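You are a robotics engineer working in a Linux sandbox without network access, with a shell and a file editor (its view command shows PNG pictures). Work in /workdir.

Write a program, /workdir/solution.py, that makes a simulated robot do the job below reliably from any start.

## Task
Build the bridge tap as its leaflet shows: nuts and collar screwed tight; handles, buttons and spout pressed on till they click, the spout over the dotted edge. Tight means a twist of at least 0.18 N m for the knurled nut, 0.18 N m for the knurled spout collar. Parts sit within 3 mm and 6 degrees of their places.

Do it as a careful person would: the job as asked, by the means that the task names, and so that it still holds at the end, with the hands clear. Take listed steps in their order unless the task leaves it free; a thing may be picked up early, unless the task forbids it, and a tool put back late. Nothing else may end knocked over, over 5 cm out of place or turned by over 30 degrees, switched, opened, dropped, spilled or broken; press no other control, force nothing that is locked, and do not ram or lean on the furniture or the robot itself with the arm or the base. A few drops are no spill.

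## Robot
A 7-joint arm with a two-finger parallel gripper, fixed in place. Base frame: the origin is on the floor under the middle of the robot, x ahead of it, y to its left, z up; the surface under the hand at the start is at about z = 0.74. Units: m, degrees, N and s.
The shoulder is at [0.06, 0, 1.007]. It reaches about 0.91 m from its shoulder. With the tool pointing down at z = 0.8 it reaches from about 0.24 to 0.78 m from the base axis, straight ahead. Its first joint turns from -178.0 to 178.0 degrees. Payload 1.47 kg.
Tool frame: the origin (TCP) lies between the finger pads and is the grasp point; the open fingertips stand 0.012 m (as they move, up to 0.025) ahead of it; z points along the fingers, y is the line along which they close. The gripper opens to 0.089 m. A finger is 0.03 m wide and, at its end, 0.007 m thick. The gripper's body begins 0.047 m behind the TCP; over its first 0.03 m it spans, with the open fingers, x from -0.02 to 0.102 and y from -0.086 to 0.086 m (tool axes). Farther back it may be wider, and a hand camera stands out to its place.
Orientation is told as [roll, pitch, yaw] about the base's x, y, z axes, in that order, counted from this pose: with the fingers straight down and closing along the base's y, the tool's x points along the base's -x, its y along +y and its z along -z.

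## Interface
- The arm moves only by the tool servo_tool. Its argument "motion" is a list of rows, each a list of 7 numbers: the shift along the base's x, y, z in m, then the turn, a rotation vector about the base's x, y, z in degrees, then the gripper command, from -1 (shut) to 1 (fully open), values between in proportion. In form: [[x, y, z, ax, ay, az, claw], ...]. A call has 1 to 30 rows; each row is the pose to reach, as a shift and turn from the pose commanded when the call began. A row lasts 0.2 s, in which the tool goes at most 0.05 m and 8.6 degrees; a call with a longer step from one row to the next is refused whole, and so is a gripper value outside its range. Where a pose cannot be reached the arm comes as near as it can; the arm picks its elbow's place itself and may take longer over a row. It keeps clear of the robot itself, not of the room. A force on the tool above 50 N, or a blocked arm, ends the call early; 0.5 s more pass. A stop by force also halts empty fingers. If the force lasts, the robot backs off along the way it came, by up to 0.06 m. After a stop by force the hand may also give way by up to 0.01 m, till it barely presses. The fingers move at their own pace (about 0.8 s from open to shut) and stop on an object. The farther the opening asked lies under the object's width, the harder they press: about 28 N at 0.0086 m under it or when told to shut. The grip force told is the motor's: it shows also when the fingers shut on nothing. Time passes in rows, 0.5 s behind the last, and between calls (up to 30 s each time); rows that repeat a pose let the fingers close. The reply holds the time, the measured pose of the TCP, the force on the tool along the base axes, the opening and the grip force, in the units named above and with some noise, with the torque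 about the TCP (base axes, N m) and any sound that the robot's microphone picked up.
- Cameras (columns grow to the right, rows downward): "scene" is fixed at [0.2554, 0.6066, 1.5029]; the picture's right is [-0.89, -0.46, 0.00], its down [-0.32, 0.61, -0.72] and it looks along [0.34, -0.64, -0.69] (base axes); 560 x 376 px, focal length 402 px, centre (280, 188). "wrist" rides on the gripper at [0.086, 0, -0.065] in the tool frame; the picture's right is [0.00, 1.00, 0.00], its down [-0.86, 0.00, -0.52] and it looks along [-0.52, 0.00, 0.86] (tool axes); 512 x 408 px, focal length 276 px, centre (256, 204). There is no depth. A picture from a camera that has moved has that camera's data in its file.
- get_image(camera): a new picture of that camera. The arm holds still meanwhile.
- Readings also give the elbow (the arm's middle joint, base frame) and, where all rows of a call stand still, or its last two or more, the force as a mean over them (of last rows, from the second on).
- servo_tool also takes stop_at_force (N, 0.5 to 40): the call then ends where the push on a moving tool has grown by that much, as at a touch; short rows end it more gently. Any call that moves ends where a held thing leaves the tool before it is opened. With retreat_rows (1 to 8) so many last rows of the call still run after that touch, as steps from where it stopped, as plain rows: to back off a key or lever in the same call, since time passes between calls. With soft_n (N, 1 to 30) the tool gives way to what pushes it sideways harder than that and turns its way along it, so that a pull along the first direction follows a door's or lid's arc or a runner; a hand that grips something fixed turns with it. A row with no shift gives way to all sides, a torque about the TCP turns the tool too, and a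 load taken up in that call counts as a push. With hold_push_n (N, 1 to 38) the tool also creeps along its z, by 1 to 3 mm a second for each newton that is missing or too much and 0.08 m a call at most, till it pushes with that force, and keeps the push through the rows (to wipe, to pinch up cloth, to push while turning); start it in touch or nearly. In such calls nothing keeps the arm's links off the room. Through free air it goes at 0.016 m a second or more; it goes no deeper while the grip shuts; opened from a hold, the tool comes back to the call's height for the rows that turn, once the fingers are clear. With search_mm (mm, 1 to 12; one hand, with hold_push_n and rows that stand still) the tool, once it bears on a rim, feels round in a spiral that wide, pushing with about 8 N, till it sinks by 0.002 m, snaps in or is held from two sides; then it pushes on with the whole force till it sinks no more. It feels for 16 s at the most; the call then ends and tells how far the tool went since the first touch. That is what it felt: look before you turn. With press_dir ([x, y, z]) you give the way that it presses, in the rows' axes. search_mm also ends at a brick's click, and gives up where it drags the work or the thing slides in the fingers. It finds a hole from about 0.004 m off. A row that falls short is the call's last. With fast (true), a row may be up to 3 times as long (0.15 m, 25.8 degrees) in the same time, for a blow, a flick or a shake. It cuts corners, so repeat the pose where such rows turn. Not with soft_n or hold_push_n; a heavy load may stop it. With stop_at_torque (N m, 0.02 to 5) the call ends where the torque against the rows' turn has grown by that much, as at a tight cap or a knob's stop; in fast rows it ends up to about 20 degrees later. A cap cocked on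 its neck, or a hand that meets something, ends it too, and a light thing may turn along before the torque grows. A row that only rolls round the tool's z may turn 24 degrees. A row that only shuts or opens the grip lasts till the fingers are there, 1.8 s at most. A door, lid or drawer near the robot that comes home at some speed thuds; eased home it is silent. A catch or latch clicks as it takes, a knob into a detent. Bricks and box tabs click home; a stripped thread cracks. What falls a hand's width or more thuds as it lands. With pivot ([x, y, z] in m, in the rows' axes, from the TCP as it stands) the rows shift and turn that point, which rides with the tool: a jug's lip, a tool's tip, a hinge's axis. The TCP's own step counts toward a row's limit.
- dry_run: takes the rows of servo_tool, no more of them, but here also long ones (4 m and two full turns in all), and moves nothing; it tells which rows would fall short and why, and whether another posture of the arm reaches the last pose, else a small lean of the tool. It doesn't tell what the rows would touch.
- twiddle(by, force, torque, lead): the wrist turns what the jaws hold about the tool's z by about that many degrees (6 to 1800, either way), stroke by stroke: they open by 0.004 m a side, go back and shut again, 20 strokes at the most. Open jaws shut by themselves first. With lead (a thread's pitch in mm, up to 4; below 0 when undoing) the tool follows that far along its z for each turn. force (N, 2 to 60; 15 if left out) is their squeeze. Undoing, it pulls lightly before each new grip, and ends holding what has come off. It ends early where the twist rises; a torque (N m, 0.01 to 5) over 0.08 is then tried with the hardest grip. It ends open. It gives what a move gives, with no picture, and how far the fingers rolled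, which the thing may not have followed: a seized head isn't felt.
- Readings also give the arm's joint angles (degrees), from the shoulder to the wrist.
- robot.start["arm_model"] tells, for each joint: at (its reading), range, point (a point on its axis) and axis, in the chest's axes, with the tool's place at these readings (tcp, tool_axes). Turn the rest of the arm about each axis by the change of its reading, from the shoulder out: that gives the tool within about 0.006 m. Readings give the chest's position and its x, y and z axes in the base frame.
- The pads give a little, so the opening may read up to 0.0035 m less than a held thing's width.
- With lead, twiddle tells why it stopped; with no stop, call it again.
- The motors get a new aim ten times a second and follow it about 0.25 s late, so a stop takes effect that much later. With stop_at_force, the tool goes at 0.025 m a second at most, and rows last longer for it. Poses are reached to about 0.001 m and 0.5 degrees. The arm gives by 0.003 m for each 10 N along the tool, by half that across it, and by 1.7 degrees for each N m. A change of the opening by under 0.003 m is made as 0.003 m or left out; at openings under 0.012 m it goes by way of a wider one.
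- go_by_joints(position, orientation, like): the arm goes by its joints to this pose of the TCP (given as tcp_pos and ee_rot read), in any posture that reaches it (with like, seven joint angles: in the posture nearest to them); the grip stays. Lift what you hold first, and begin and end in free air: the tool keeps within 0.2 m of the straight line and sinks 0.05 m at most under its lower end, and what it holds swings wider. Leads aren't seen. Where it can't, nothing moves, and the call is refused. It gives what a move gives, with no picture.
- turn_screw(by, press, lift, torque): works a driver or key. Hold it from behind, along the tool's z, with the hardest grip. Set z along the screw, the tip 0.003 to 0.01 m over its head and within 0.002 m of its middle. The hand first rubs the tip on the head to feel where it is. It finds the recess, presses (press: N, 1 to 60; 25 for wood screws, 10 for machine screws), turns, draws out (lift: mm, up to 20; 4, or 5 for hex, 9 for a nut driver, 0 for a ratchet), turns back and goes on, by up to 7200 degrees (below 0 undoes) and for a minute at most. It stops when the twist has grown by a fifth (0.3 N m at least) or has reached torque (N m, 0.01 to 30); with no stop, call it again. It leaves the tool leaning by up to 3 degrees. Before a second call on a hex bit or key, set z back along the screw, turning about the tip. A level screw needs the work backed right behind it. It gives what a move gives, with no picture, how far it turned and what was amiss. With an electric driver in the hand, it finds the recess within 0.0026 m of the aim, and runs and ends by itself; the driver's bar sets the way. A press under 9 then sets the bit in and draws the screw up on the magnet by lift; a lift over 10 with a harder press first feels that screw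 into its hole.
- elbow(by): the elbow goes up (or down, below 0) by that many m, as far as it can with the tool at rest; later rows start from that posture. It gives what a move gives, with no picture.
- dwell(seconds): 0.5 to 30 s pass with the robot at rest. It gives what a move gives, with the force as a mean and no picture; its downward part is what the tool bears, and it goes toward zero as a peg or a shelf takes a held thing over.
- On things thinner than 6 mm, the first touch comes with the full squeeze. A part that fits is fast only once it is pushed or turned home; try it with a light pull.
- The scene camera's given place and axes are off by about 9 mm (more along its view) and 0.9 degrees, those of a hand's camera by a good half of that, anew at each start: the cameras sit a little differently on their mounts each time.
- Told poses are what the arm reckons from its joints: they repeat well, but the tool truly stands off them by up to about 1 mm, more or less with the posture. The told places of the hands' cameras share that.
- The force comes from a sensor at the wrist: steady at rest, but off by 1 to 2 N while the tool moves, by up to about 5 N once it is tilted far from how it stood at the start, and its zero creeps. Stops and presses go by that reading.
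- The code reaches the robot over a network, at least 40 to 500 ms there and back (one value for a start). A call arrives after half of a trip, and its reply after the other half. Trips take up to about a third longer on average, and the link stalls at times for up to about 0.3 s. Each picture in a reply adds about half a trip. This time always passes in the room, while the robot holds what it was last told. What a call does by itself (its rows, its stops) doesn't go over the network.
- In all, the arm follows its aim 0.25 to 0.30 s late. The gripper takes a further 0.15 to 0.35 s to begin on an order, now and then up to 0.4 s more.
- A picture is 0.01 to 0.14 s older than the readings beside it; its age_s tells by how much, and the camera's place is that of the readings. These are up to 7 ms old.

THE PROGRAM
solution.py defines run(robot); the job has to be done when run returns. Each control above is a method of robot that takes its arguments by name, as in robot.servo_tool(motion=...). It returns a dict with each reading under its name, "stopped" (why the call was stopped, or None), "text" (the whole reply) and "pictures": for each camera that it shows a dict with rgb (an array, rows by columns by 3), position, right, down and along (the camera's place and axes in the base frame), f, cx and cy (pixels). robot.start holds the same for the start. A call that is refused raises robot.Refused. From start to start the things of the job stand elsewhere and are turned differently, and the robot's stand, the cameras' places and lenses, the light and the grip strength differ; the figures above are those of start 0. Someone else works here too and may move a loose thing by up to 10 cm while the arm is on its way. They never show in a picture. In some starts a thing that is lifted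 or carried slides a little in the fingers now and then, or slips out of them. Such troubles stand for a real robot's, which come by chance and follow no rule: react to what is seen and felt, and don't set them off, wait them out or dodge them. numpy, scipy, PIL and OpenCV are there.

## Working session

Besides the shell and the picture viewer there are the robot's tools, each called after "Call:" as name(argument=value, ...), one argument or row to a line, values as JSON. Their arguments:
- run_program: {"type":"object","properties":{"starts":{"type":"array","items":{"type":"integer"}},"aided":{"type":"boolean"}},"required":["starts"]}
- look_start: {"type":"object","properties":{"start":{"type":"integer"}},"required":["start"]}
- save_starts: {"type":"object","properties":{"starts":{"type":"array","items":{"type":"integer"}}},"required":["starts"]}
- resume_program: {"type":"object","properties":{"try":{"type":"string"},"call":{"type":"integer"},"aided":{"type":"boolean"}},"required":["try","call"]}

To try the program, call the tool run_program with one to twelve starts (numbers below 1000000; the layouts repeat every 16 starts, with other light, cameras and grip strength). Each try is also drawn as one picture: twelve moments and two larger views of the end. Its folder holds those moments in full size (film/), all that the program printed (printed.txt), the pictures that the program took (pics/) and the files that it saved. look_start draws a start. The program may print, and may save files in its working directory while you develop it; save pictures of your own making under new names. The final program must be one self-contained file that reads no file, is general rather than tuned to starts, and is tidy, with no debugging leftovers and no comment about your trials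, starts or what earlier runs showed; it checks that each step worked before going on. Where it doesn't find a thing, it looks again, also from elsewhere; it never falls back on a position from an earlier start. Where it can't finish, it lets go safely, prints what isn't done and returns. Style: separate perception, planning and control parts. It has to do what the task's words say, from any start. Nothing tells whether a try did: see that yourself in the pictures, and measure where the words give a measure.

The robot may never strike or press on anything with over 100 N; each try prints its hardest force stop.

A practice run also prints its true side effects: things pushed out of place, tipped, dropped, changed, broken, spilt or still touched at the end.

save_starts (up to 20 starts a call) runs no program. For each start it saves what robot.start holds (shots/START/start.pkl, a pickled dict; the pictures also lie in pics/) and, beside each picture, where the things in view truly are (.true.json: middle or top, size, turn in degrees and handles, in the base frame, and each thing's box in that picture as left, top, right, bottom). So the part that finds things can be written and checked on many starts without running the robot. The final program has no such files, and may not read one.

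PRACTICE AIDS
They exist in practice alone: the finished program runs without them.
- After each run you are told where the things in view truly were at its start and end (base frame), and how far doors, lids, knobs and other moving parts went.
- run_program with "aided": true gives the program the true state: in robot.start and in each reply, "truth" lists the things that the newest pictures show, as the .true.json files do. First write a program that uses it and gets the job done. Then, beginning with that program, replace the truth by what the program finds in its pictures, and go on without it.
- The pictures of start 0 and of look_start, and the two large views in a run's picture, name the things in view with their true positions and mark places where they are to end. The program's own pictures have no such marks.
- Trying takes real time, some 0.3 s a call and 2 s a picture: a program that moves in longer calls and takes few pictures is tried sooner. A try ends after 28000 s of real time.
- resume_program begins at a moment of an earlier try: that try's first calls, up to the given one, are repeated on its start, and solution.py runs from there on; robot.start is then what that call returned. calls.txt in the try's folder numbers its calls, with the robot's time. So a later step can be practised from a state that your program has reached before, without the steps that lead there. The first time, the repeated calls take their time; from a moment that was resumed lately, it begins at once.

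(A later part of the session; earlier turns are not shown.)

View /workdir/v/a.png

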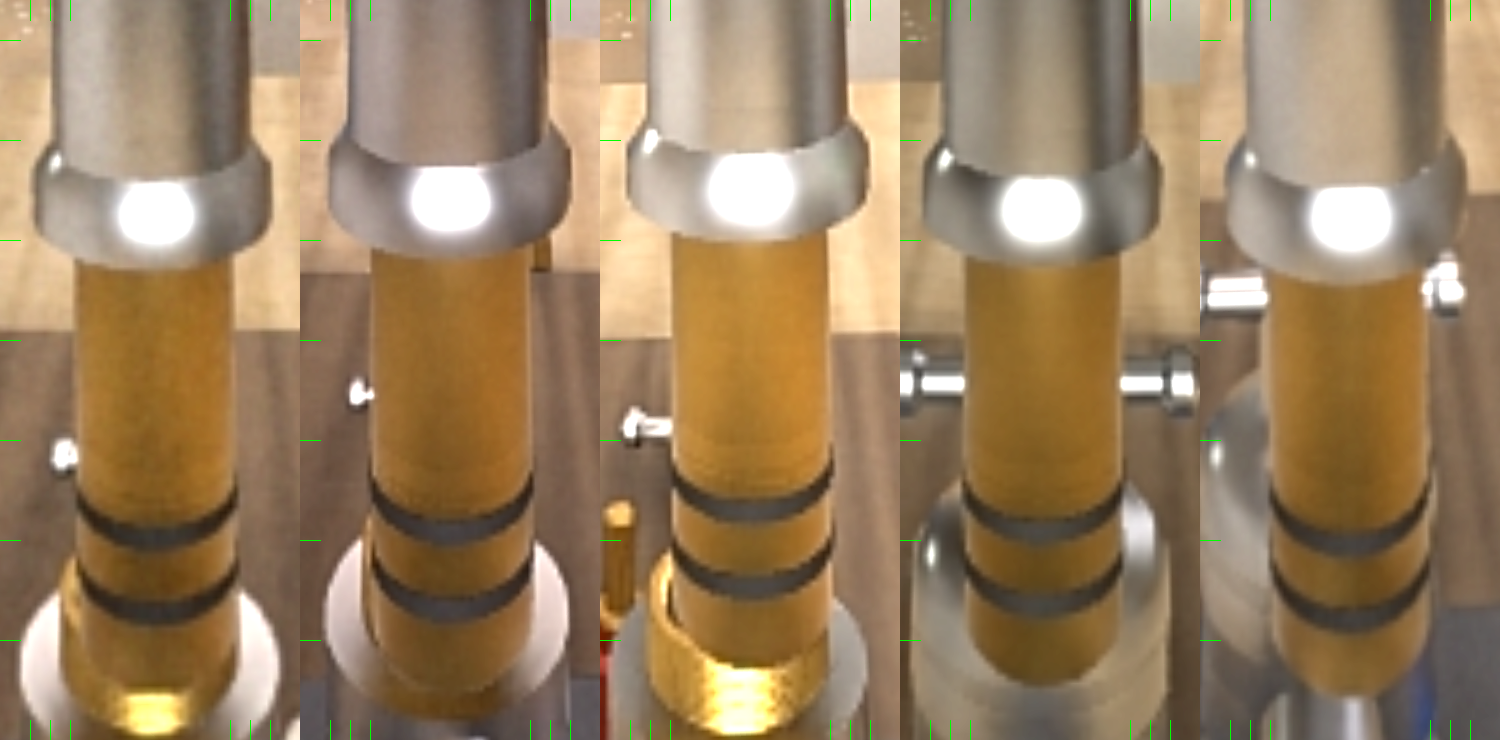

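```bash
cd /workdir; wc -l src/*.py; cat src/00_head.py src/10_geometry.py src/20_shapes.py src/22_kit.py
```

```text
    37 src/00_head.py
   171 src/10_geometry.py
   132 src/20_shapes.py
   137 src/22_kit.py
    51 src/25_hand.py
   209 src/30_view.py
    85 src/34_body.py
   164 src/36_search.py
   181 src/38_scene.py
    93 src/50_kinematics.py
   115 src/55_paths.py
   238 src/58_grasps.py
   237 src/70_control.py
   217 src/80_observer.py
   334 src/90_job.py
  2401 total
"""Builds the bridge tap from its kit of loose parts.

The file has six parts:
  geometry    poses and rotations
  models      the shapes of the kit and of the hand
  perception  finds things by laying their outlines and colours over the wrist camera's pictures
  planning    kinematics, clearance, viewpoints, grasps and paths
  control     free moves, guarded moves, gripping, pressing and screwing
  job         the leaflet's steps, each of them checked

Lengths are in metres and angles in degrees, except where a table says millimetres.
"""
from contextlib import suppress
from copy import copy
from dataclasses import dataclass, field, replace
from functools import cached_property, lru_cache
from itertools import islice, product

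import cv2
import numpy as np
from scipy import ndimage
from scipy.optimize import least_squares
from scipy.sparse.csgraph import dijkstra
from scipy.spatial import ConvexHull
from scipy.spatial.transform import Rotation

MM = 0.001
X, Y, Z = np.eye(3)


class Setback(Exception):
    """A step did not work, and may be tried again after a fresh look."""


class Unfinished(Exception):
    """The job cannot be carried on."""


# ======================================================================================
# Geometry. A pose is a 4 x 4 matrix; every function here also takes stacks of them.
# ======================================================================================

def norm(vectors):
    return np.linalg.norm(vectors, axis=-1)


def unit(vectors):
    vectors = np.asarray(vectors, float)
    return vectors / np.maximum(norm(vectors), 1e-12)[..., None]


def angle_between(a, b):
    return np.degrees(np.arccos(np.clip((unit(a) * unit(b)).sum(-1), -1, 1)))


def wrapped(angle, period=360):
    return (angle + period / 2) % period - period / 2


def grid(*ranges):
    """All combinations of the given values, one flat array for each range."""
    return [values.ravel() for values in np.meshgrid(*ranges, indexing="ij")]


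def shift(x=0.0, y=0.0, z=0.0):
    x, y, z = np.broadcast_arrays(x, y, z)
    poses = np.tile(np.eye(4), x.shape + (1, 1))
    poses[..., :3, 3] = np.stack([x, y, z], -1)
    return poses


def shift_by(vectors):
    return shift(*np.moveaxis(np.asarray(vectors, float), -1, 0))


def turn_by(rotation_vectors):
    vectors = np.asarray(rotation_vectors, float)
    poses = np.tile(np.eye(4), vectors.shape[:-1] + (1, 1))
    matrices = Rotation.from_rotvec(vectors.reshape(-1, 3), degrees=True).as_matrix()
    poses[..., :3, :3] = matrices.reshape(vectors.shape[:-1] + (3, 3))
    return poses


def turn(axis, angle):
    return turn_by(np.asarray(angle, float)[..., None] * axis)


def turn_onto(a, b):
    """The shortest turn that takes direction a to direction b."""
    return turn_by(unit(np.cross(a, b) + 1e-9 * X) * angle_between(a, b)[..., None])


def position(poses):
    return poses[..., :3, 3]


def axis_of(poses):
    return poses[..., :3, 2]


def tilt_of(poses):
    return angle_between(axis_of(poses), Z)


def lean_of(tools):
    return angle_between(axis_of(tools), -Z)


def yaw_of(poses):
    return np.degrees(np.arctan2(poses[..., 1, 0], poses[..., 0, 0]))


def placed_at(poses, points):
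    """The same orientations at other positions."""
    return shift_by(points - position(poses)) @ poses


def inverse(poses):
    return np.linalg.inv(poses)


def apply(poses, points):
    return points @ np.swapaxes(poses[..., :3, :3], -1, -2) + poses[..., None, :3, 3]


def nudged(poses, steps):
    """Poses shifted by steps[:3] and turned about their own origins by steps[3:], in base axes."""
    steps = np.asarray(steps, float)
    return placed_at(turn_by(steps[..., 3:]) @ poses, position(poses) + steps[..., :3])


def step_between(start, end):
    """The steps for which nudged(start, steps) is end."""
    turns = end[..., :3, :3] @ np.swapaxes(start[..., :3, :3], -1, -2)
    vectors = Rotation.from_matrix(turns.reshape(-1, 3, 3)).as_rotvec(degrees=True)
    return np.concatenate([position(end) - position(start), vectors.reshape(turns.shape[:-1])], -1)


def sphere_directions(count):
    """Unit vectors spread evenly over the sphere."""
    z = 1 - (2 * np.arange(count) + 1) / count
    around = np.arange(count) * np.pi * (3 - np.sqrt(5))
    return np.stack([np.sqrt(1 - z * z) * np.cos(around), np.sqrt(1 - z * z) * np.sin(around), z], -1)


@dataclass
class Solid:
    """A box or a cylinder about its z, used to keep clear of things and to test lines of sight."""
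    pose: np.ndarray
    half: np.ndarray
    is_round: bool = False

    def moved(self, pose):
        return Solid(pose @ self.pose, self.half, self.is_round)

    def distance(self, points):
        """Signed distance of the points from the surface."""
        x, y, z = np.moveaxis(np.abs((points - position(self.pose)) @ self.pose[:3, :3]), -1, 0)
        if self.is_round:
            excess = [np.hypot(x, y) - self.half[0], z - self.half[2]]
        else:
            excess = [x - self.half[0], y - self.half[1], z - self.half[2]]
        outside = np.sqrt(sum(np.maximum(e, 0) ** 2 for e in excess))
        return outside + np.minimum(np.maximum.reduce(excess), 0)

    def skin(self, spacing):
        """Points on the surface, no farther apart than spacing."""
        x, y, z = [np.linspace(-h, h, int(np.ceil(2 * h / spacing)) + 1) for h in self.half]
        if self.is_round:
            around, z = grid(np.linspace(0, 2 * np.pi, max(12, 3 * len(x)), endpoint=False), z)
            points = np.stack([self.half[0] * np.cos(around), self.half[0] * np.sin(around), z], -1)
        else:
            points = np.stack(grid(x, y, z), -1)
            points = points[(np.abs(points) > self.half - 1e-6).any(1)]
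        return apply(self.pose, points)

    def corners(self):
        """Points whose convex hull is the solid, or nearly so."""
        rim = turn(Z, np.arange(0, 360, 30))[:, :2, 0] if self.is_round else product((-1, 1), repeat=2)
        return apply(self.pose, np.array([(x, y, z) for x, y in rim for z in (-1, 1)]) * self.half)


def box(xs, ys, zs):
    """A box from its bounds in millimetres."""
    bounds = np.sort(np.array([xs, ys, zs], float)) * MM
    return Solid(shift_by(bounds.mean(1)), np.diff(bounds)[:, 0] / 2)


def cylinder(radius, zs, x=0, y=0):
    """An upright cylinder from its measures in millimetres."""
    return Solid(shift(x * MM, y * MM, np.mean(zs) * MM), np.array([radius, radius, np.ptp(zs) / 2]) * MM, True)


def moved(solids, pose):
    return [solid.moved(pose) for solid in solids]


def distance_to(solids, points, horizon=0.05):
    """Signed distance of each point from the nearest solid, up to the horizon."""
    distances = np.full(points.shape[:-1], horizon)
    flat = points.reshape(-1, 3)
    low, high = flat.min(0) - horizon, flat.max(0) + horizon
    for solid in solids:
        extent = np.abs(solid.pose[:3, :3]) @ solid.half
        if (position(solid.pose) + extent > low).all() and (position(solid.pose) - extent < high).all():
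            distances = np.minimum(distances, solid.distance(points))
    return distances


# ======================================================================================
# Models
# ======================================================================================

# Surface finishes. HIDDEN shows nothing of use; chrome counts as MIRRORED_WOOD where it mirrors the ground.
HIDDEN, CHROME, MIRRORED_WOOD, BRASS, RED, BLUE, WHITE, BLACK = range(8)


@dataclass
class Outline:
    """What a shape shows toward one direction: points along its edges, and points on its faces."""
    points: np.ndarray
    tangents: np.ndarray
    length: np.ndarray
    face_points: np.ndarray
    finishes: np.ndarray
    reflections: np.ndarray
    area: np.ndarray


@dataclass
class Shape:
    """A surface as closely spaced points. Points on a crease carry its tangent."""
    points: np.ndarray
    normals: np.ndarray
    creases: np.ndarray
    finishes: np.ndarray
    spacing: float

    DIRECTIONS = sphere_directions(260)

    def __add__(self, other):
        return Shape(*(np.concatenate([getattr(self, name), getattr(other, name)])
                       for name in ("points", "normals", "creases", "finishes")), max(self.spacing, other.spacing))

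    def moved(self, pose):
        rotation = pose[:3, :3].T
        return Shape(apply(pose, self.points), self.normals @ rotation, self.creases @ rotation,
                     self.finishes, self.spacing)

    def outline(self, eye, edge_count=None, face_count=40):
        """The creases, limbs and faces that are visible from the eye's position."""
        sights = unit(eye - self.points)
        flat = (self.points - eye) @ turn_onto(Z, eye - self.middle)[:3, :3]
        flat[:, :2] *= norm(eye - self.middle) / np.maximum(-flat[:, 2:], 0.03)
        cells = self._cells(flat, 1.5 * self.spacing)
        nearest = np.full(cells.max() + 1, -np.inf)
        np.maximum.at(nearest, cells, flat[:, 2])
        visible = flat[:, 2] > nearest[cells] - 5.5 * self.spacing
        facing = (self.normals * sights).sum(1)
        is_crease = self.creases.any(1)
        edges = np.flatnonzero(visible & (self.finishes != HIDDEN) & np.where(is_crease, facing > -0.05, np.abs(facing) < 0.06))
        edges = edges[np.argsort(np.where(is_crease, 0, np.abs(facing))[edges], kind="stable")]
        cell_size = 2 * self.spacing
        edges = np.sort(edges[np.unique(self._cells(flat[edges], cell_size), return_index=True)[1]])
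        faces = np.flatnonzero(visible & ~is_crease & (facing > 0.2))
        faces = faces[np.unique(cells[faces], return_index=True)[1]]
        length, area = 0.8 * len(edges) * cell_size, len(faces) * (1.5 * self.spacing) ** 2
        edges, faces = self._thinned(edges, edge_count or len(edges)), self._thinned(faces, face_count)
        tangents = np.where(is_crease[edges, None], self.creases[edges], np.cross(self.normals[edges], sights[edges]))
        reflections = 2 * facing[faces, None] * self.normals[faces] - sights[faces]
        return Outline(self.points[edges], unit(tangents), length,
                       self.points[faces], self.finishes[faces], reflections, area)

    @cached_property
    def outlines(self):
        """The outlines as seen from far away in each of DIRECTIONS, stacked."""
        each = [vars(self.outline(self.middle + 100 * direction, 72)).values() for direction in self.DIRECTIONS]
        return Outline(*map(np.array, zip(*each)))

    @cached_property
    def middle(self):
        return (self.points.min(0) + self.points.max(0)) / 2

    @cached_property
    def hull(self):
        """The outermost points: those on which the shape can rest."""
        return self.points[np.unique(np.argmax(sphere_directions(48) @ self.points.T, 1))]

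    @staticmethod
    def _cells(flat, size):
        index = ((flat[:, :2] - flat[:, :2].min(0)) / size).astype(int)
        return index[:, 0] * (index[:, 1].max() + 1) + index[:, 1]

    @staticmethod
    def _thinned(indices, count):
        return indices[((np.arange(count) + 0.5) * len(indices) / count).astype(int)]


def lathe(*runs, spacing=0.6):
    """A shape turned about z. Each run is a finish and (radius, height) corners in millimetres.

    The profile goes outward along the underside and inward along the top. Sharp corners become creases.
    """
    rings = []
    for finish, *corners in runs:
        corners = np.array(corners, float)
        ways = unit(np.diff(corners, axis=0))
        normals = np.stack([ways[:, 1], -ways[:, 0]], -1)
        sharp = np.r_[True, (ways[:-1] * ways[1:]).sum(1) < 0.85, True]
        for i, normal in enumerate(normals):
            ends = [normal if sharp[i + k] else unit(normal + normals[i + 2 * k - 1]) for k in (0, 1)]
            count = int(np.ceil(norm(corners[i + 1] - corners[i]) / spacing))
            for share in (np.arange(count) + 0.5) / count:
                rings.append((*(corners[i] + share * (corners[i + 1] - corners[i])),
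                              *unit(ends[0] + share * (ends[1] - ends[0])), False, finish))
            rings += [(*corners[i + k], *normal, True, finish) for k in (0, 1) if sharp[i + k] and corners[i + k, 0]]
    counts = [max(60, int(2 * np.pi * ring[0] / spacing)) for ring in rings]
    radius, height, outward, upward, is_crease, finishes = np.repeat(np.array(rings), counts, axis=0).T[..., None]
    around = np.concatenate([np.arange(count) * 2 * np.pi / count for count in counts])
    radial = np.stack([np.cos(around), np.sin(around), 0 * around], -1)
    return Shape((radius * radial + height * Z) * MM, outward * radial + upward * Z, is_crease * np.cross(Z, radial),
                 finishes[:, 0].astype(int), spacing * MM)


def arch(bend_radius, radius, finish, spacing=0.9):
    """Half a ring of tube that rises from the origin and comes down on the x axis, in millimetres."""
    along, around = grid(np.arange(0, np.pi, spacing / (bend_radius + radius)), np.arange(0, 2 * np.pi, spacing / radius))
    spoke = np.stack([-np.cos(along), 0 * along, np.sin(along)], -1)
    normals = spoke * np.cos(around)[:, None] + Y * np.sin(around)[:, None]
    return Shape((bend_radius * (X + spoke) + radius * normals) * MM, normals, 0 * normals,
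                 np.full(len(normals), finish), spacing * MM)


def plate(half_x, half_y, finish, spacing):
    """A level rectangle about the origin, in millimetres."""
    x, y = grid(np.linspace(-1, 1, int(2 * half_x / spacing) + 1), np.linspace(-1, 1, int(2 * half_y / spacing) + 1))
    creases = np.where((np.abs(x) == 1)[:, None], Y, (np.abs(y) == 1)[:, None] * X)
    return Shape(np.stack([x * half_x, y * half_y, 0 * x], -1) * MM, np.tile(Z, (len(x), 1)), creases,
                 np.full(len(x), finish), spacing * MM)


@dataclass
class Band:
    """Where a part may be gripped: a stretch along its z, in millimetres."""
    radius: float
    low: float
    high: float
    spins: tuple = tuple(range(0, 360, 15))      # the turns about z at which the pads may close along y
    offset: float = 0.0                          # of the pads' touch along x

    @property
    def width(self):
        return 2 * self.radius * MM


@dataclass(eq=False)
class Kind:
    """A kind of loose part. Its frame has the origin at its foot and z along its axis, as it is mounted."""
    name: str
    shape: Shape
    solids: list
    bands: list                  # the first is the one by which it is mounted
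    period: int = 0              # the turn about its axis after which it looks the same; 0 if it is round
    two_faced: bool = False      # looks the same either way up, but for a small chamfer at its foot

    @cached_property
    def height(self):
        return self.shape.points[:, 2].max()

    @property
    def flip(self):
        """The pose, in its own frame, in which it fills the same space upside down."""
        return shift(z=self.height) @ turn(X, 180)

    @cached_property
    def skin(self):
        """A few hundred points that outline it."""
        return np.concatenate([self.shape.hull, self.shape.points[::len(self.shape.points) // 240]])


def cartridge(name, colour):
    shape = lathe((colour, (0, 0.3), (11.9, 0.3), (11.9, 21.8), (6.6, 21.8)),
                  (BRASS, (6.6, 21.8), (6.6, 29.7), (3.9, 29.7), (3.9, 53.5), (0, 53.5)))
    return Kind(name, shape, [cylinder(12, (0, 22)), cylinder(6.5, (22, 54))], [Band(4, 31, 54), Band(12, 0, 22)])


def button(name, colour):
    shape = lathe((WHITE, (0, 0), (6, 0), (6, 5)),
                  (colour, (6, 5), (10.5, 5), (10.5, 12.5), (7.5, 14.4), (4, 15.6), (0, 16)))
    return Kind(name, shape, [cylinder(10.5, (0, 16))], [Band(10.5, 5, 12.5)])


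def cross_handle():
    shape = lathe((CHROME, (4.5, 0), (11.1, 0), (11.1, 27.9), (6.6, 27.9)), (HIDDEN, (6.6, 27.9), (6.3, 22), (0, 22)),
                  (HIDDEN, (0, 18), (4.5, 18), (4.5, 0)))
    arm = lathe((CHROME, (4, 10.5), (3.4, 21.3), (5.5, 21.3), (5.5, 23.6), (4.7, 25.2), (3.2, 26.3), (1.6, 26.8), (0, 27)))
    solids = [cylinder(11, (0, 28))]
    for angle in (0, 90, 180, 270):
        pose = turn(Z, angle) @ shift(z=18 * MM) @ turn(Y, 90)
        shape += arm.moved(pose)
        solids.append(cylinder(5.5, (10, 27)).moved(pose))
    square, diagonal = (0, 90, 180, 270), (45, 135, 225, 315)
    return Kind("cross handle", shape, solids,
                [Band(11.1, 22, 28), Band(27, 16, 20, square), Band(21.1, 16, 20, diagonal, 14.5)], period=90)


def swan_neck():
    """The spout; its outlet lies along x."""
    shape = (lathe((BRASS, (0, 0), (8, 0), (8, 8.5)), (BLACK, (8, 8.5), (8, 11)), (BRASS, (8, 11), (8, 15.5)),
                   (BLACK, (8, 15.5), (8, 18)), (BRASS, (8, 18), (8, 42)),
                   (CHROME, (10.4, 42), (11.6, 43.8), (12, 46), (11.6, 48.2), (10, 50), (10, 150)), spacing=0.9)
             + arch(55, 10, CHROME).moved(shift(z=150 * MM))
             + lathe((CHROME, (0, 122), (10, 122), (10, 150)), spacing=0.9).moved(shift(110 * MM)))
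    bends = [cylinder(10, (-12, 12)).moved(shift(55 * MM, 0, 150 * MM) @ turn(Y, angle) @ shift(-55 * MM))
             for angle in range(10, 180, 20)]
    return Kind("spout", shape, [cylinder(11, (0, 150)), cylinder(11, (122, 150), x=110)] + bends,
                [Band(10, 55, 165)], period=360)


SEAT = Kind("valve seat", lathe((WHITE, (4.4, 0), (11, 0), (12, 1), (12, 10), (4.4, 10)), (HIDDEN, (4.4, 10), (4.4, 0))),
            [cylinder(12, (0, 10))], [Band(12, 0, 10)], two_faced=True)
BUSH = Kind("spout bush",
            lathe((BLACK, (8.8, 0), (10.1, 0), (11, 0.9), (11, 12), (8.8, 12), (8.2, 11.4), (8.2, 0.6), (8.8, 0))),
            [cylinder(11, (0, 12))], [Band(11, 0, 12)], two_faced=True)
NUT = Kind("knurled nut", lathe((BRASS, (15.3, 0), (18.2, 0), (18.2, 13), (7.2, 13)),
                                (HIDDEN, (7.2, 13), (7.2, 10), (15.3, 10), (15.3, 0))),
           [cylinder(18.5, (0, 13))], [Band(18.3, 0, 13)])
SHROUD = Kind("valve shroud",
              lathe((CHROME, (20, 0), (22, 0), (22, 13), (21.7, 16.5), (20.5, 20), (18.2, 23), (15, 25.2), (11, 26.5), (7.3, 27)),
                    (HIDDEN, (7.3, 27), (7.3, 25), (13, 24), (18, 20), (20, 13), (20, 0))),
              [cylinder(22, (0, 27))], [Band(22, 0, 15)])
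COLLAR = Kind("spout collar", lathe((CHROME, (14.5, 0), (17.8, 0), (17.8, 20.9), (9.8, 20.9), (8.7, 19.4)),
                                    (HIDDEN, (8.7, 19.4), (8.7, 14), (14.5, 14), (14.5, 0))),
              [cylinder(18, (0, 21))], [Band(17.8, 0, 21)])
RED_CARTRIDGE, BLUE_CARTRIDGE = cartridge("red cartridge", RED), cartridge("blue cartridge", BLUE)
RED_BUTTON, BLUE_BUTTON = button("red button", RED), button("blue button", BLUE)
HANDLE, SPOUT = cross_handle(), swan_neck()
ABOVE_BEAD = Band(10, 50, 80)      # of the spout
SMALL_KINDS = [SEAT, RED_CARTRIDGE, BLUE_CARTRIDGE, NUT, SHROUD, HANDLE, RED_BUTTON, BLUE_BUTTON, BUSH, COLLAR]

# The tap body's frame: the origin is on the board under its middle, the dotted edge lies toward -x
# and the red dot toward +y.
NOMINAL_BOARD_HEIGHT = 0.752
RED_SIDE, MIDDLE, BLUE_SIDE = 90, 0, -90
DOTS = {RED: np.array([-42, RED_SIDE, 50]) * MM, BLUE: np.array([-42, BLUE_SIDE, 50]) * MM}
BODY_SOLIDS = ([box((-54, 54), (-129, 129), (0, 49.5)), box((-10, 10), (-90, 90), (66, 92)),
                cylinder(17.5, (66, 109.5)), cylinder(13, (109, 122))]
               + [cylinder(radius, zs, y=y) for y in (RED_SIDE, BLUE_SIDE)
                  for radius, zs in ((21.5, (50, 99.5)), (14.5, (99, 111)))])


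def body_edges():
    """Points and tangents along the body's plainest edges: socket rims and shoulders, dots and slab."""
    circles = [(0, MIDDLE, 123.1, 13.6), (0, MIDDLE, 123.1, 11.15), (0, MIDDLE, 110, 18.1)]
    for y in (RED_SIDE, BLUE_SIDE):
        circles += [(0, y, 112.1, 15.2), (0, y, 112.1, 13.05), (0, y, 100, 22.15), (-42, y, 50, 8.05)]
    radial = turn(Z, np.arange(0, 360, 9))[:, :3, 0]
    slab = plate(54.2, 129.6, HIDDEN, 6).moved(shift(z=50 * MM))
    rim = slab.creases.any(1)
    return (np.concatenate([(np.array(circle[:3]) + circle[3] * radial) * MM for circle in circles] + [slab.points[rim]]),
            np.concatenate([np.cross(Z, radial)] * len(circles) + [slab.creases[rim]]))


BODY_EDGES = body_edges()


# The board's frame lies like the body's. The spout's stand is part of the board.
BOARD_THICKNESS = 0.012
BOARD_TOP = plate(125, 370, HIDDEN, 12)
STAND_SOLIDS = [box((68, 108), (-230, -190), (0, 35)), box((73, 103), (-335, -305), (0, 125))]
SPOUT_ON_STAND = shift(0.088, -0.21, 0.003) @ turn(Z, -90)

# The leaflet's frame is on the table under the middle of its lower edge, with x toward its back.
LEAFLET_SHEET = plate(148.5, 210, WHITE, 8)
LEAFLET_LEAN = shift(z=0.005) @ turn(Y, -60.3) @ shift(0.1485)
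LEAFLET_SOLIDS = [box((-152, 150), (-216, 216), (-12, 1)).moved(LEAFLET_LEAN),
                  box((70, 198), (-216, 216), (0, 120)), box((120, 180), (-216, 216), (0, 215))]
```

```bash
cd /workdir; cat src/25_hand.py src/30_view.py src/34_body.py
```

```text
DOWN = turn(Y, 180)          # the tool's orientation at roll, pitch and yaw zero
CAMERA_PLACE = np.array([0.086, 0, -0.065])      # roughly, in the tool frame
FULL_OPENING = 0.0889
PAD_HALF_WIDTH = 0.015
PAD_LENGTH = 0.036


def tip_reach(opening):
    """How far the fingertips stand ahead of the TCP; the fingers swing on a 55 mm linkage."""
    return np.sqrt(0.055 ** 2 - (opening / 2 - 0.009) ** 2) - 0.0299


def finger_solids(opening):
    """Fingers and their linkage in the tool frame."""
    y, tip = opening / 2 / MM, tip_reach(opening) / MM
    solids = []
    for side in (1, -1):
        for half_width, ys, zs in ((15, (y, y + 6.5), (tip - 17, tip)),
                                   (15, (y, y + 12), (tip - 40, tip - 17)),
                                   (18, (y + 3, y + 20), (tip - 56, tip - 38)),
                                   (18, (y + 5, y + 34), (tip - 68, tip - 50)),
                                   (18, (12, y + 42), (-75, tip - 64))):
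            solids.append(box((-half_width, half_width), side * np.array(ys), zs))
    return solids


PALM_SOLIDS = [box((-22, 22), (-50, 50), (-85, -47)), box((-37, 37), (-52, 52), (-160, -85)),
               box((-62, -22), (-20, 20), (-125, -68)), box((58, 110), (-23, 23), (-112, -47)),
               box((37, 85), (-22, 22), (-132, -108)), cylinder(46, (-250, -160))]


@lru_cache(maxsize=None)
def _hand_points(opening_mm):
    fingers = [solid.skin(0.008 if i % 5 < 2 else 0.018)
               for i, solid in enumerate(finger_solids(opening_mm * MM))]
    return np.concatenate(fingers + [solid.skin(0.02) for solid in PALM_SOLIDS])


def hand_points(opening):
    """Points on the skin of the hand in the tool frame."""
    return _hand_points(round(opening / MM))


def fingertip_edges(opening):
    """Points and tangents along the fingertips' outline as the wrist camera sees it, in the tool frame."""
    ends = np.array([[(15, 2.2, -1.6), (15, 5.2, -1.6)], [(15, 7.45, -3), (15, 7.45, -14)],
                     [(11, 0, -1.45), (-11, 0, -1.45)], [(-15, 0.4, -5), (-15, 0.4, -20)]]) * MM
    ends = ends + [0, opening / 2, tip_reach(opening)]
    ends = np.concatenate([ends, ends * [1, -1, 1]])
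    return (np.linspace(ends[:, 0], ends[:, 1], 6).reshape(-1, 3), np.tile(unit(ends[:, 1] - ends[:, 0]), (6, 1)))

# ======================================================================================
# Perception
# ======================================================================================

def recent_property(method):
    """A property that is kept for the last few objects only, since it takes much memory."""
    return property(lru_cache(maxsize=10)(method))


class Camera:
    """The wrist camera's mounting error: its true pose is the told one times `correction`."""

    def __init__(self):
        self.correction = np.eye(4)


class View:
    """A wrist picture with the tool pose and opening at which it was taken."""

    def __init__(self, picture, camera, tool, opening):
        self.rgb = np.asarray(picture["rgb"], np.uint8)
        self.told = shift_by(picture["position"])
        self.told[:3, :3] = Rotation.from_matrix(
            np.transpose([picture["right"], picture["down"], picture["along"]])).as_matrix()
        self.focal = picture["f"]
        self.centre = np.array([picture["cx"], picture["cy"]]) - 0.5
        self.camera, self.tool, self.opening = camera, tool, opening
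        self.blanked = moved(finger_solids(opening), tool)

    def without(self, solids):
        """The same picture with the solids blanked out, as the fingers are."""
        view = copy(self)
        view.blanked = self.blanked + solids
        return view

    @property
    def pose(self):
        return self.told @ self.camera.correction

    def pixels(self, local):
        """Pixel positions of points given in the camera's frame."""
        return self.centre + self.focal * local[..., :2] / np.maximum(local[..., 2:], 0.01)

    def project(self, points):
        pose = self.pose
        return self.pixels((points - position(pose)) @ pose[:3, :3])

    def on_level(self, pixels, height):
        """Where the rays through the pixels meet a level plane."""
        pose = self.pose
        rays = np.concatenate([(pixels - self.centre) / self.focal, np.ones_like(pixels[..., :1])], -1) @ pose[:3, :3].T
        return position(pose) + rays * ((height - pose[2, 3]) / np.minimum(rays[..., 2:], -0.05))

    def shows(self, points, solids=()):
        """Which points are in the picture, and hidden neither by the fingers nor by the solids."""
        pixels = self.project(points)
        shown = ((pixels > 3) & (pixels < np.array(self.rgb.shape[1::-1]) - 4)).all(-1)
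        offsets = position(self.pose) - points
        rays = points[..., None, :] + offsets[..., None, :] * np.linspace(0.16, 0.97, 50)[:, None] ** 2
        fingers = moved(finger_solids(self.opening), self.tool)
        return shown & (distance_to(fingers + list(solids), rays, 0.005).min(-1) > 0.001)

    @recent_property
    def smooth(self):
        return blurred(self.rgb.astype(np.float32) / 255, 0.7)

    @recent_property
    def free(self):
        """1 where the picture is not blanked out, else 0."""
        return self.uncovered(self.blanked)

    def uncovered(self, solids):
        """1 where the picture shows none of the solids, else 0."""
        mask = np.ones(self.rgb.shape[:2], np.uint8)
        for solid in solids:
            corners = self.project(solid.corners())
            cv2.fillConvexPoly(mask, cv2.convexHull(corners.round().astype(np.int32)), 0)
        return cv2.erode(mask, np.ones((7, 7), np.uint8)).astype(np.float32)

    @recent_property
    def tones(self):
        """Redness and blueness, both counted from the colour of the wood, and brightness; all logarithmic."""
        logs = np.log(blurred(self.smooth, 0.7) + 0.03)
        hues = logs[..., ::2] - logs[..., 1:2]
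        wood = np.array([0.14, -0.19])
        for reach in (0.14, 0.07):
            near = hues[::4, ::4][norm(hues[::4, ::4] - wood) < reach]
            wood = np.median(near, 0) if len(near) > 500 else wood
        return hues[..., 0] - wood[0], hues[..., 1] - wood[1], logs.mean(2)

    @recent_property
    def finishes(self):
        """For each finish, how much each pixel speaks for it (up to 1) or against it (down to -1)."""
        redness, blueness, brightness = self.tones
        red, blue = ramp(redness + 0.4 * blueness, 0.12, 0.32), ramp(blueness - redness, 0.45, 0.7)
        brass = ramp(-blueness, 0.13, 0.3) * (1 - red)
        coloured = np.maximum.reduce([red, blue, brass])
        grey = ramp(blueness - redness, 0.07, 0.19) * (1 - coloured)
        white, black = ramp(brightness, -1.2, -0.7), ramp(-brightness, 1.15, 1.55) * (1 - coloured)
        votes = {HIDDEN: 0 * grey, RED: 2 * red - 1, BLUE: 2 * blue - 1, BRASS: 2 * brass - 1,
                 CHROME: 1.6 * grey - 0.6 - 0.4 * coloured, MIRRORED_WOOD: 0.1 - 0.5 * grey - 0.6 * coloured,
                 WHITE: grey * (0.7 + 1.3 * white) - 1,
                 BLACK: black * (1 + grey) - 1 + 0.4 * grey * (1 - black)}
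        return np.stack([votes[finish] * self.free for finish in sorted(votes)]).astype(np.float16)

    @recent_property
    def foreign(self):
        """From 0 where a pixel looks like the ground around it to 1 where it stands out."""
        window = int(0.045 * self.focal / (self.pose[2, 3] - NOMINAL_BOARD_HEIGHT)) * 2 + 1
        levels = np.clip(np.dstack(self.tones) * [200, 200, 70] + [128, 128, 230], 0, 255).astype(np.uint8)
        redness, blueness, brightness = np.moveaxis((levels - cv2.medianBlur(levels, window).astype(np.float32)) / [200, 200, 70], -1, 0)
        hue = ramp(np.hypot(redness, blueness), 0.06, 0.16)
        return np.maximum(hue, ramp(-brightness, 0.45, 0.9)).astype(np.float32) * self.free

    @recent_property
    def edges(self):
        """Edges as vectors at twice their angle, about 1 long on a clear edge, for each of BLURS."""
        redness, blueness, _ = self.tones
        channels = np.dstack([np.log(self.smooth.mean(2) + 0.1), 0.9 * redness, 0.9 * blueness]).astype(np.float32)
        dx, dy = (cv2.Sobel(channels, -1, *order, scale=1 / 8) for order in ((1, 0), (0, 1)))
        energy = (dx * dx + dy * dy).sum(2)
        scale = self.free / (0.55 * energy + 0.9 * blurred(energy, 2) + 0.03 ** 2)
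        sharp = np.dstack([(dx * dx - dy * dy).sum(2) * scale, 2 * (dx * dy).sum(2) * scale])
        return [blurred(sharp, blur) * np.hypot(1, blur / 1.6) for blur in BLURS]


BLURS = np.array([0.4, 1.2, 2.2, 3.6])      # pixels


def blurred(image, sigma):
    return cv2.GaussianBlur(image, (0, 0), sigma)


def ramp(values, low, high):
    return np.clip((values - low) / (high - low), 0, 1)


def sample(image, pixels):
    """Values of the image at the pixel positions; zero outside it."""
    flat = np.ascontiguousarray(pixels, np.float32).reshape(-1, pixels.shape[-2], 2)
    values = cv2.remap(image, flat, None, cv2.INTER_LINEAR)
    return values.reshape(pixels.shape[:-1] + image.shape[2:])


@dataclass
class EdgeMatch:
    """Model edge points, and for each the nearby line in a picture on which it should lie."""
    view: View
    points: np.ndarray
    targets: np.ndarray
    normals: np.ndarray
    weights: np.ndarray
    anchor: np.ndarray = None      # the model's pose, if that is known and not to be fitted

    def misses(self, pose):
        pixels = self.view.project(apply(pose if self.anchor is None else self.anchor, self.points))
        return ((pixels - self.targets) * self.normals).sum(1)


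def match_edges(view, points, tangents, pose, reach, solids=None):
    """Searches across each edge of a model, up to `reach` pixels, for the strongest step in colour."""
    if solids is not None:
        shown = view.shows(apply(pose, points), solids)
        points, tangents = points[shown], tangents[shown]
    if not len(points):
        return EdgeMatch(view, points, *np.zeros((2, 0, 2)), np.zeros(0))
    pixels = view.project(apply(pose, points))
    along = unit(view.project(apply(pose, points + MM * tangents)) - pixels)
    normals = along[:, ::-1] * [1, -1]
    offsets = np.arange(-reach - 1, reach + 1.1, 0.5)
    lines = pixels[:, None] + normals[:, None] * offsets[:, None]
    profile = sum(sample(view.smooth, lines + side * along[:, None]) for side in (-1.2, 0, 1.2)) / 3
    steps = norm(profile[:, 2:] - profile[:, :-2]) / (profile[:, 1:-1].mean(2) + 0.25)
    before, middle, after = steps[:, :-2], steps[:, 1:-1], steps[:, 2:]
    merit = np.where((middle >= before) & (middle > after), np.sqrt(middle), 0) * np.exp(-(offsets[2:-2] / reach) ** 2)
    best = np.arange(len(points)), merit.argmax(1)
    bend = np.minimum(before[best] - 2 * middle[best] + after[best], -1e-6)
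    found = offsets[2:-2][best[1]] + np.clip(0.25 * (before[best] - after[best]) / bend, -0.25, 0.25)
    weights = (merit[best] > 0) * middle[best] ** 2 / (middle[best] ** 2 + 0.08 ** 2)
    return EdgeMatch(view, points, pixels + normals * found[:, None], normals, weights)


def fit_edges(match_all, pose_of, spreads, reaches):
    """Finds parameters, near zero by their spreads, at which a model's edges lie on those of the pictures.

    pose_of(parameters) gives the model's pose; match_all(pose, reach) gives its EdgeMatch in each picture.
    Returns the parameters and the share of the visible edges that was found in place.
    """
    spreads = np.asarray(spreads, float)
    scaled = np.zeros(len(spreads))
    for reach in reaches:
        matches = match_all(pose_of(scaled * spreads), reach)
        weights = np.concatenate([match.weights for match in matches])

        def misses(values):
            pose = pose_of(values * spreads)
            return np.concatenate([match.misses(pose) for match in matches])

        base = left = misses(scaled)
        slopes = np.stack([(misses(scaled + 0.01 * step) - base) / 0.01 for step in np.eye(len(scaled))], -1)
        for _ in range(6):
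            trust = weights / (1 + (left / (0.3 * reach + 0.1)) ** 2) ** 2
            change = -np.linalg.solve(slopes.T @ (slopes * trust[:, None]) + 2 * np.eye(len(scaled)),
                                      slopes.T @ (trust * base) + 2 * scaled)
            left = base + slopes @ change
        scaled = scaled + change
    return scaled * spreads, np.sum(weights * (np.abs(left) < 0.8)) / max(len(left), 1)


def colour_spots(view, colour):
    """Centres and areas, in pixels, of the red or the blue spots in a picture."""
    red, green, blue = np.moveaxis(view.smooth + 0.04, -1, 0)
    mask = (red > 1.55 * green) & (green < 1.25 * blue) if colour == RED else (blue > 1.4 * red) & (blue > 1.15 * green)
    _, _, stats, centres = cv2.connectedComponentsWithStats(mask.astype(np.uint8))
    areas = stats[1:, cv2.CC_STAT_AREA]
    return centres[1:][areas > 12], areas[areas > 12]


def body_matches(views, pose, reach, solids=()):
    solids = [solid.moved(pose) for solid in BODY_SOLIDS] + list(solids)
    return [match_edges(view, *BODY_EDGES, pose, reach, solids) for view in views]


def fit_body(views, pose, reaches, spreads, solids=()):
    """The body's pose, shifted and turned about z to suit the pictures, and the share of its edges found."""
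    def pose_of(values):
        return nudged(pose, [*values[:3], 0, 0, values[3]])

    values, share = fit_edges(lambda trial, reach: body_matches(views, trial, reach, solids), pose_of, spreads, reaches)
    return pose_of(values), share


def find_body(views, height):
    """Looks for a red and a blue dot the right distance apart with the body's edges around them."""
    spots = {colour: [] for colour in DOTS}
    for colour, view in product(DOTS, views):
        for spot in view.on_level(colour_spots(view, colour)[0], height + DOTS[colour][2]):
            if all(norm(spot - known) > 0.008 for known, _ in spots[colour]):
                spots[colour].append((spot, view))
    best, best_share = None, 0.3
    for (red, red_view), (blue, blue_view) in product(spots[RED], spots[BLUE]):
        span = red - blue
        if abs(norm(span) - norm(DOTS[RED] - DOTS[BLUE])) < 0.022:
            pose = (shift_by((red + blue) / 2) @ turn(Z, np.degrees(np.arctan2(-span[0], span[1])))
                    @ shift_by(-(DOTS[RED] + DOTS[BLUE]) / 2))
            share = np.mean([fit_body([view], pose, (6, 4, 2, 1.5), (0.008, 0.008, 0.008, 3))[1]
                             for view in {red_view, blue_view}])
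            if share > best_share:
                best, best_share = pose, share
    return best


def calibrate(camera, views, body):
    """Fits the camera's mounting together with the body's pose; returns that pose and the share of edges found.

    The dots give a first fit and the body's edges the fine one. Pictures from an upright tool can't
    tell the camera's place along the tool, so the fingertips are used for that.
    """
    spreads = np.array([0.005] * 3 + [0.6] * 3 + [0.01] * 3 + [2])
    along_tool = (inverse(views[0].told) @ views[0].tool)[:3, 2]

    def pose_of(values):
        camera.correction = nudged(np.eye(4), values[:6])
        return nudged(body, [*values[6:9], 0, 0, values[9]])

    spots = [(view, DOTS[colour], colour_spots(view, colour)[0]) for view in views for colour in DOTS]

    def dot_misses(scaled):
        pose = pose_of(scaled * spreads)
        misses = [found - view.project(apply(pose, dot)) for view, dot, found in spots if len(found)]
        return np.concatenate([miss[norm(miss).argmin()] for miss in misses] + [scaled])

    scaled = np.zeros(len(spreads))
    for softness in (10, 3):
        scaled = least_squares(dot_misses, scaled, loss="cauchy", f_scale=softness).x
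    start = scaled * spreads
    start += fit_edges(lambda pose, reach: body_matches(views, pose, reach),
                       lambda values: pose_of(start + values), spreads, (6, 4, 3))[0]

    def finger_matches(reach):
        return [replace(match_edges(view, *fingertip_edges(view.opening), view.tool, reach), anchor=view.tool)
                for view in views]

    def finger_fit(values):
        pose_of(values)
        return sum(np.sum(match.weights * np.exp(-match.misses(None) ** 2 / 2)) for match in finger_matches(2))

    start = max((start + np.r_[offset * along_tool, 0, 0, 0, 0, 0, -offset, 0]
                 for offset in np.arange(-0.02, 0.02, 0.0007)), key=finger_fit)
    values, share = fit_edges(lambda pose, reach: body_matches(views, pose, reach) + finger_matches(reach),
                              lambda values: pose_of(start + values), spreads, (3, 2, 1.5, 1.5))
    return pose_of(start + values), share
```

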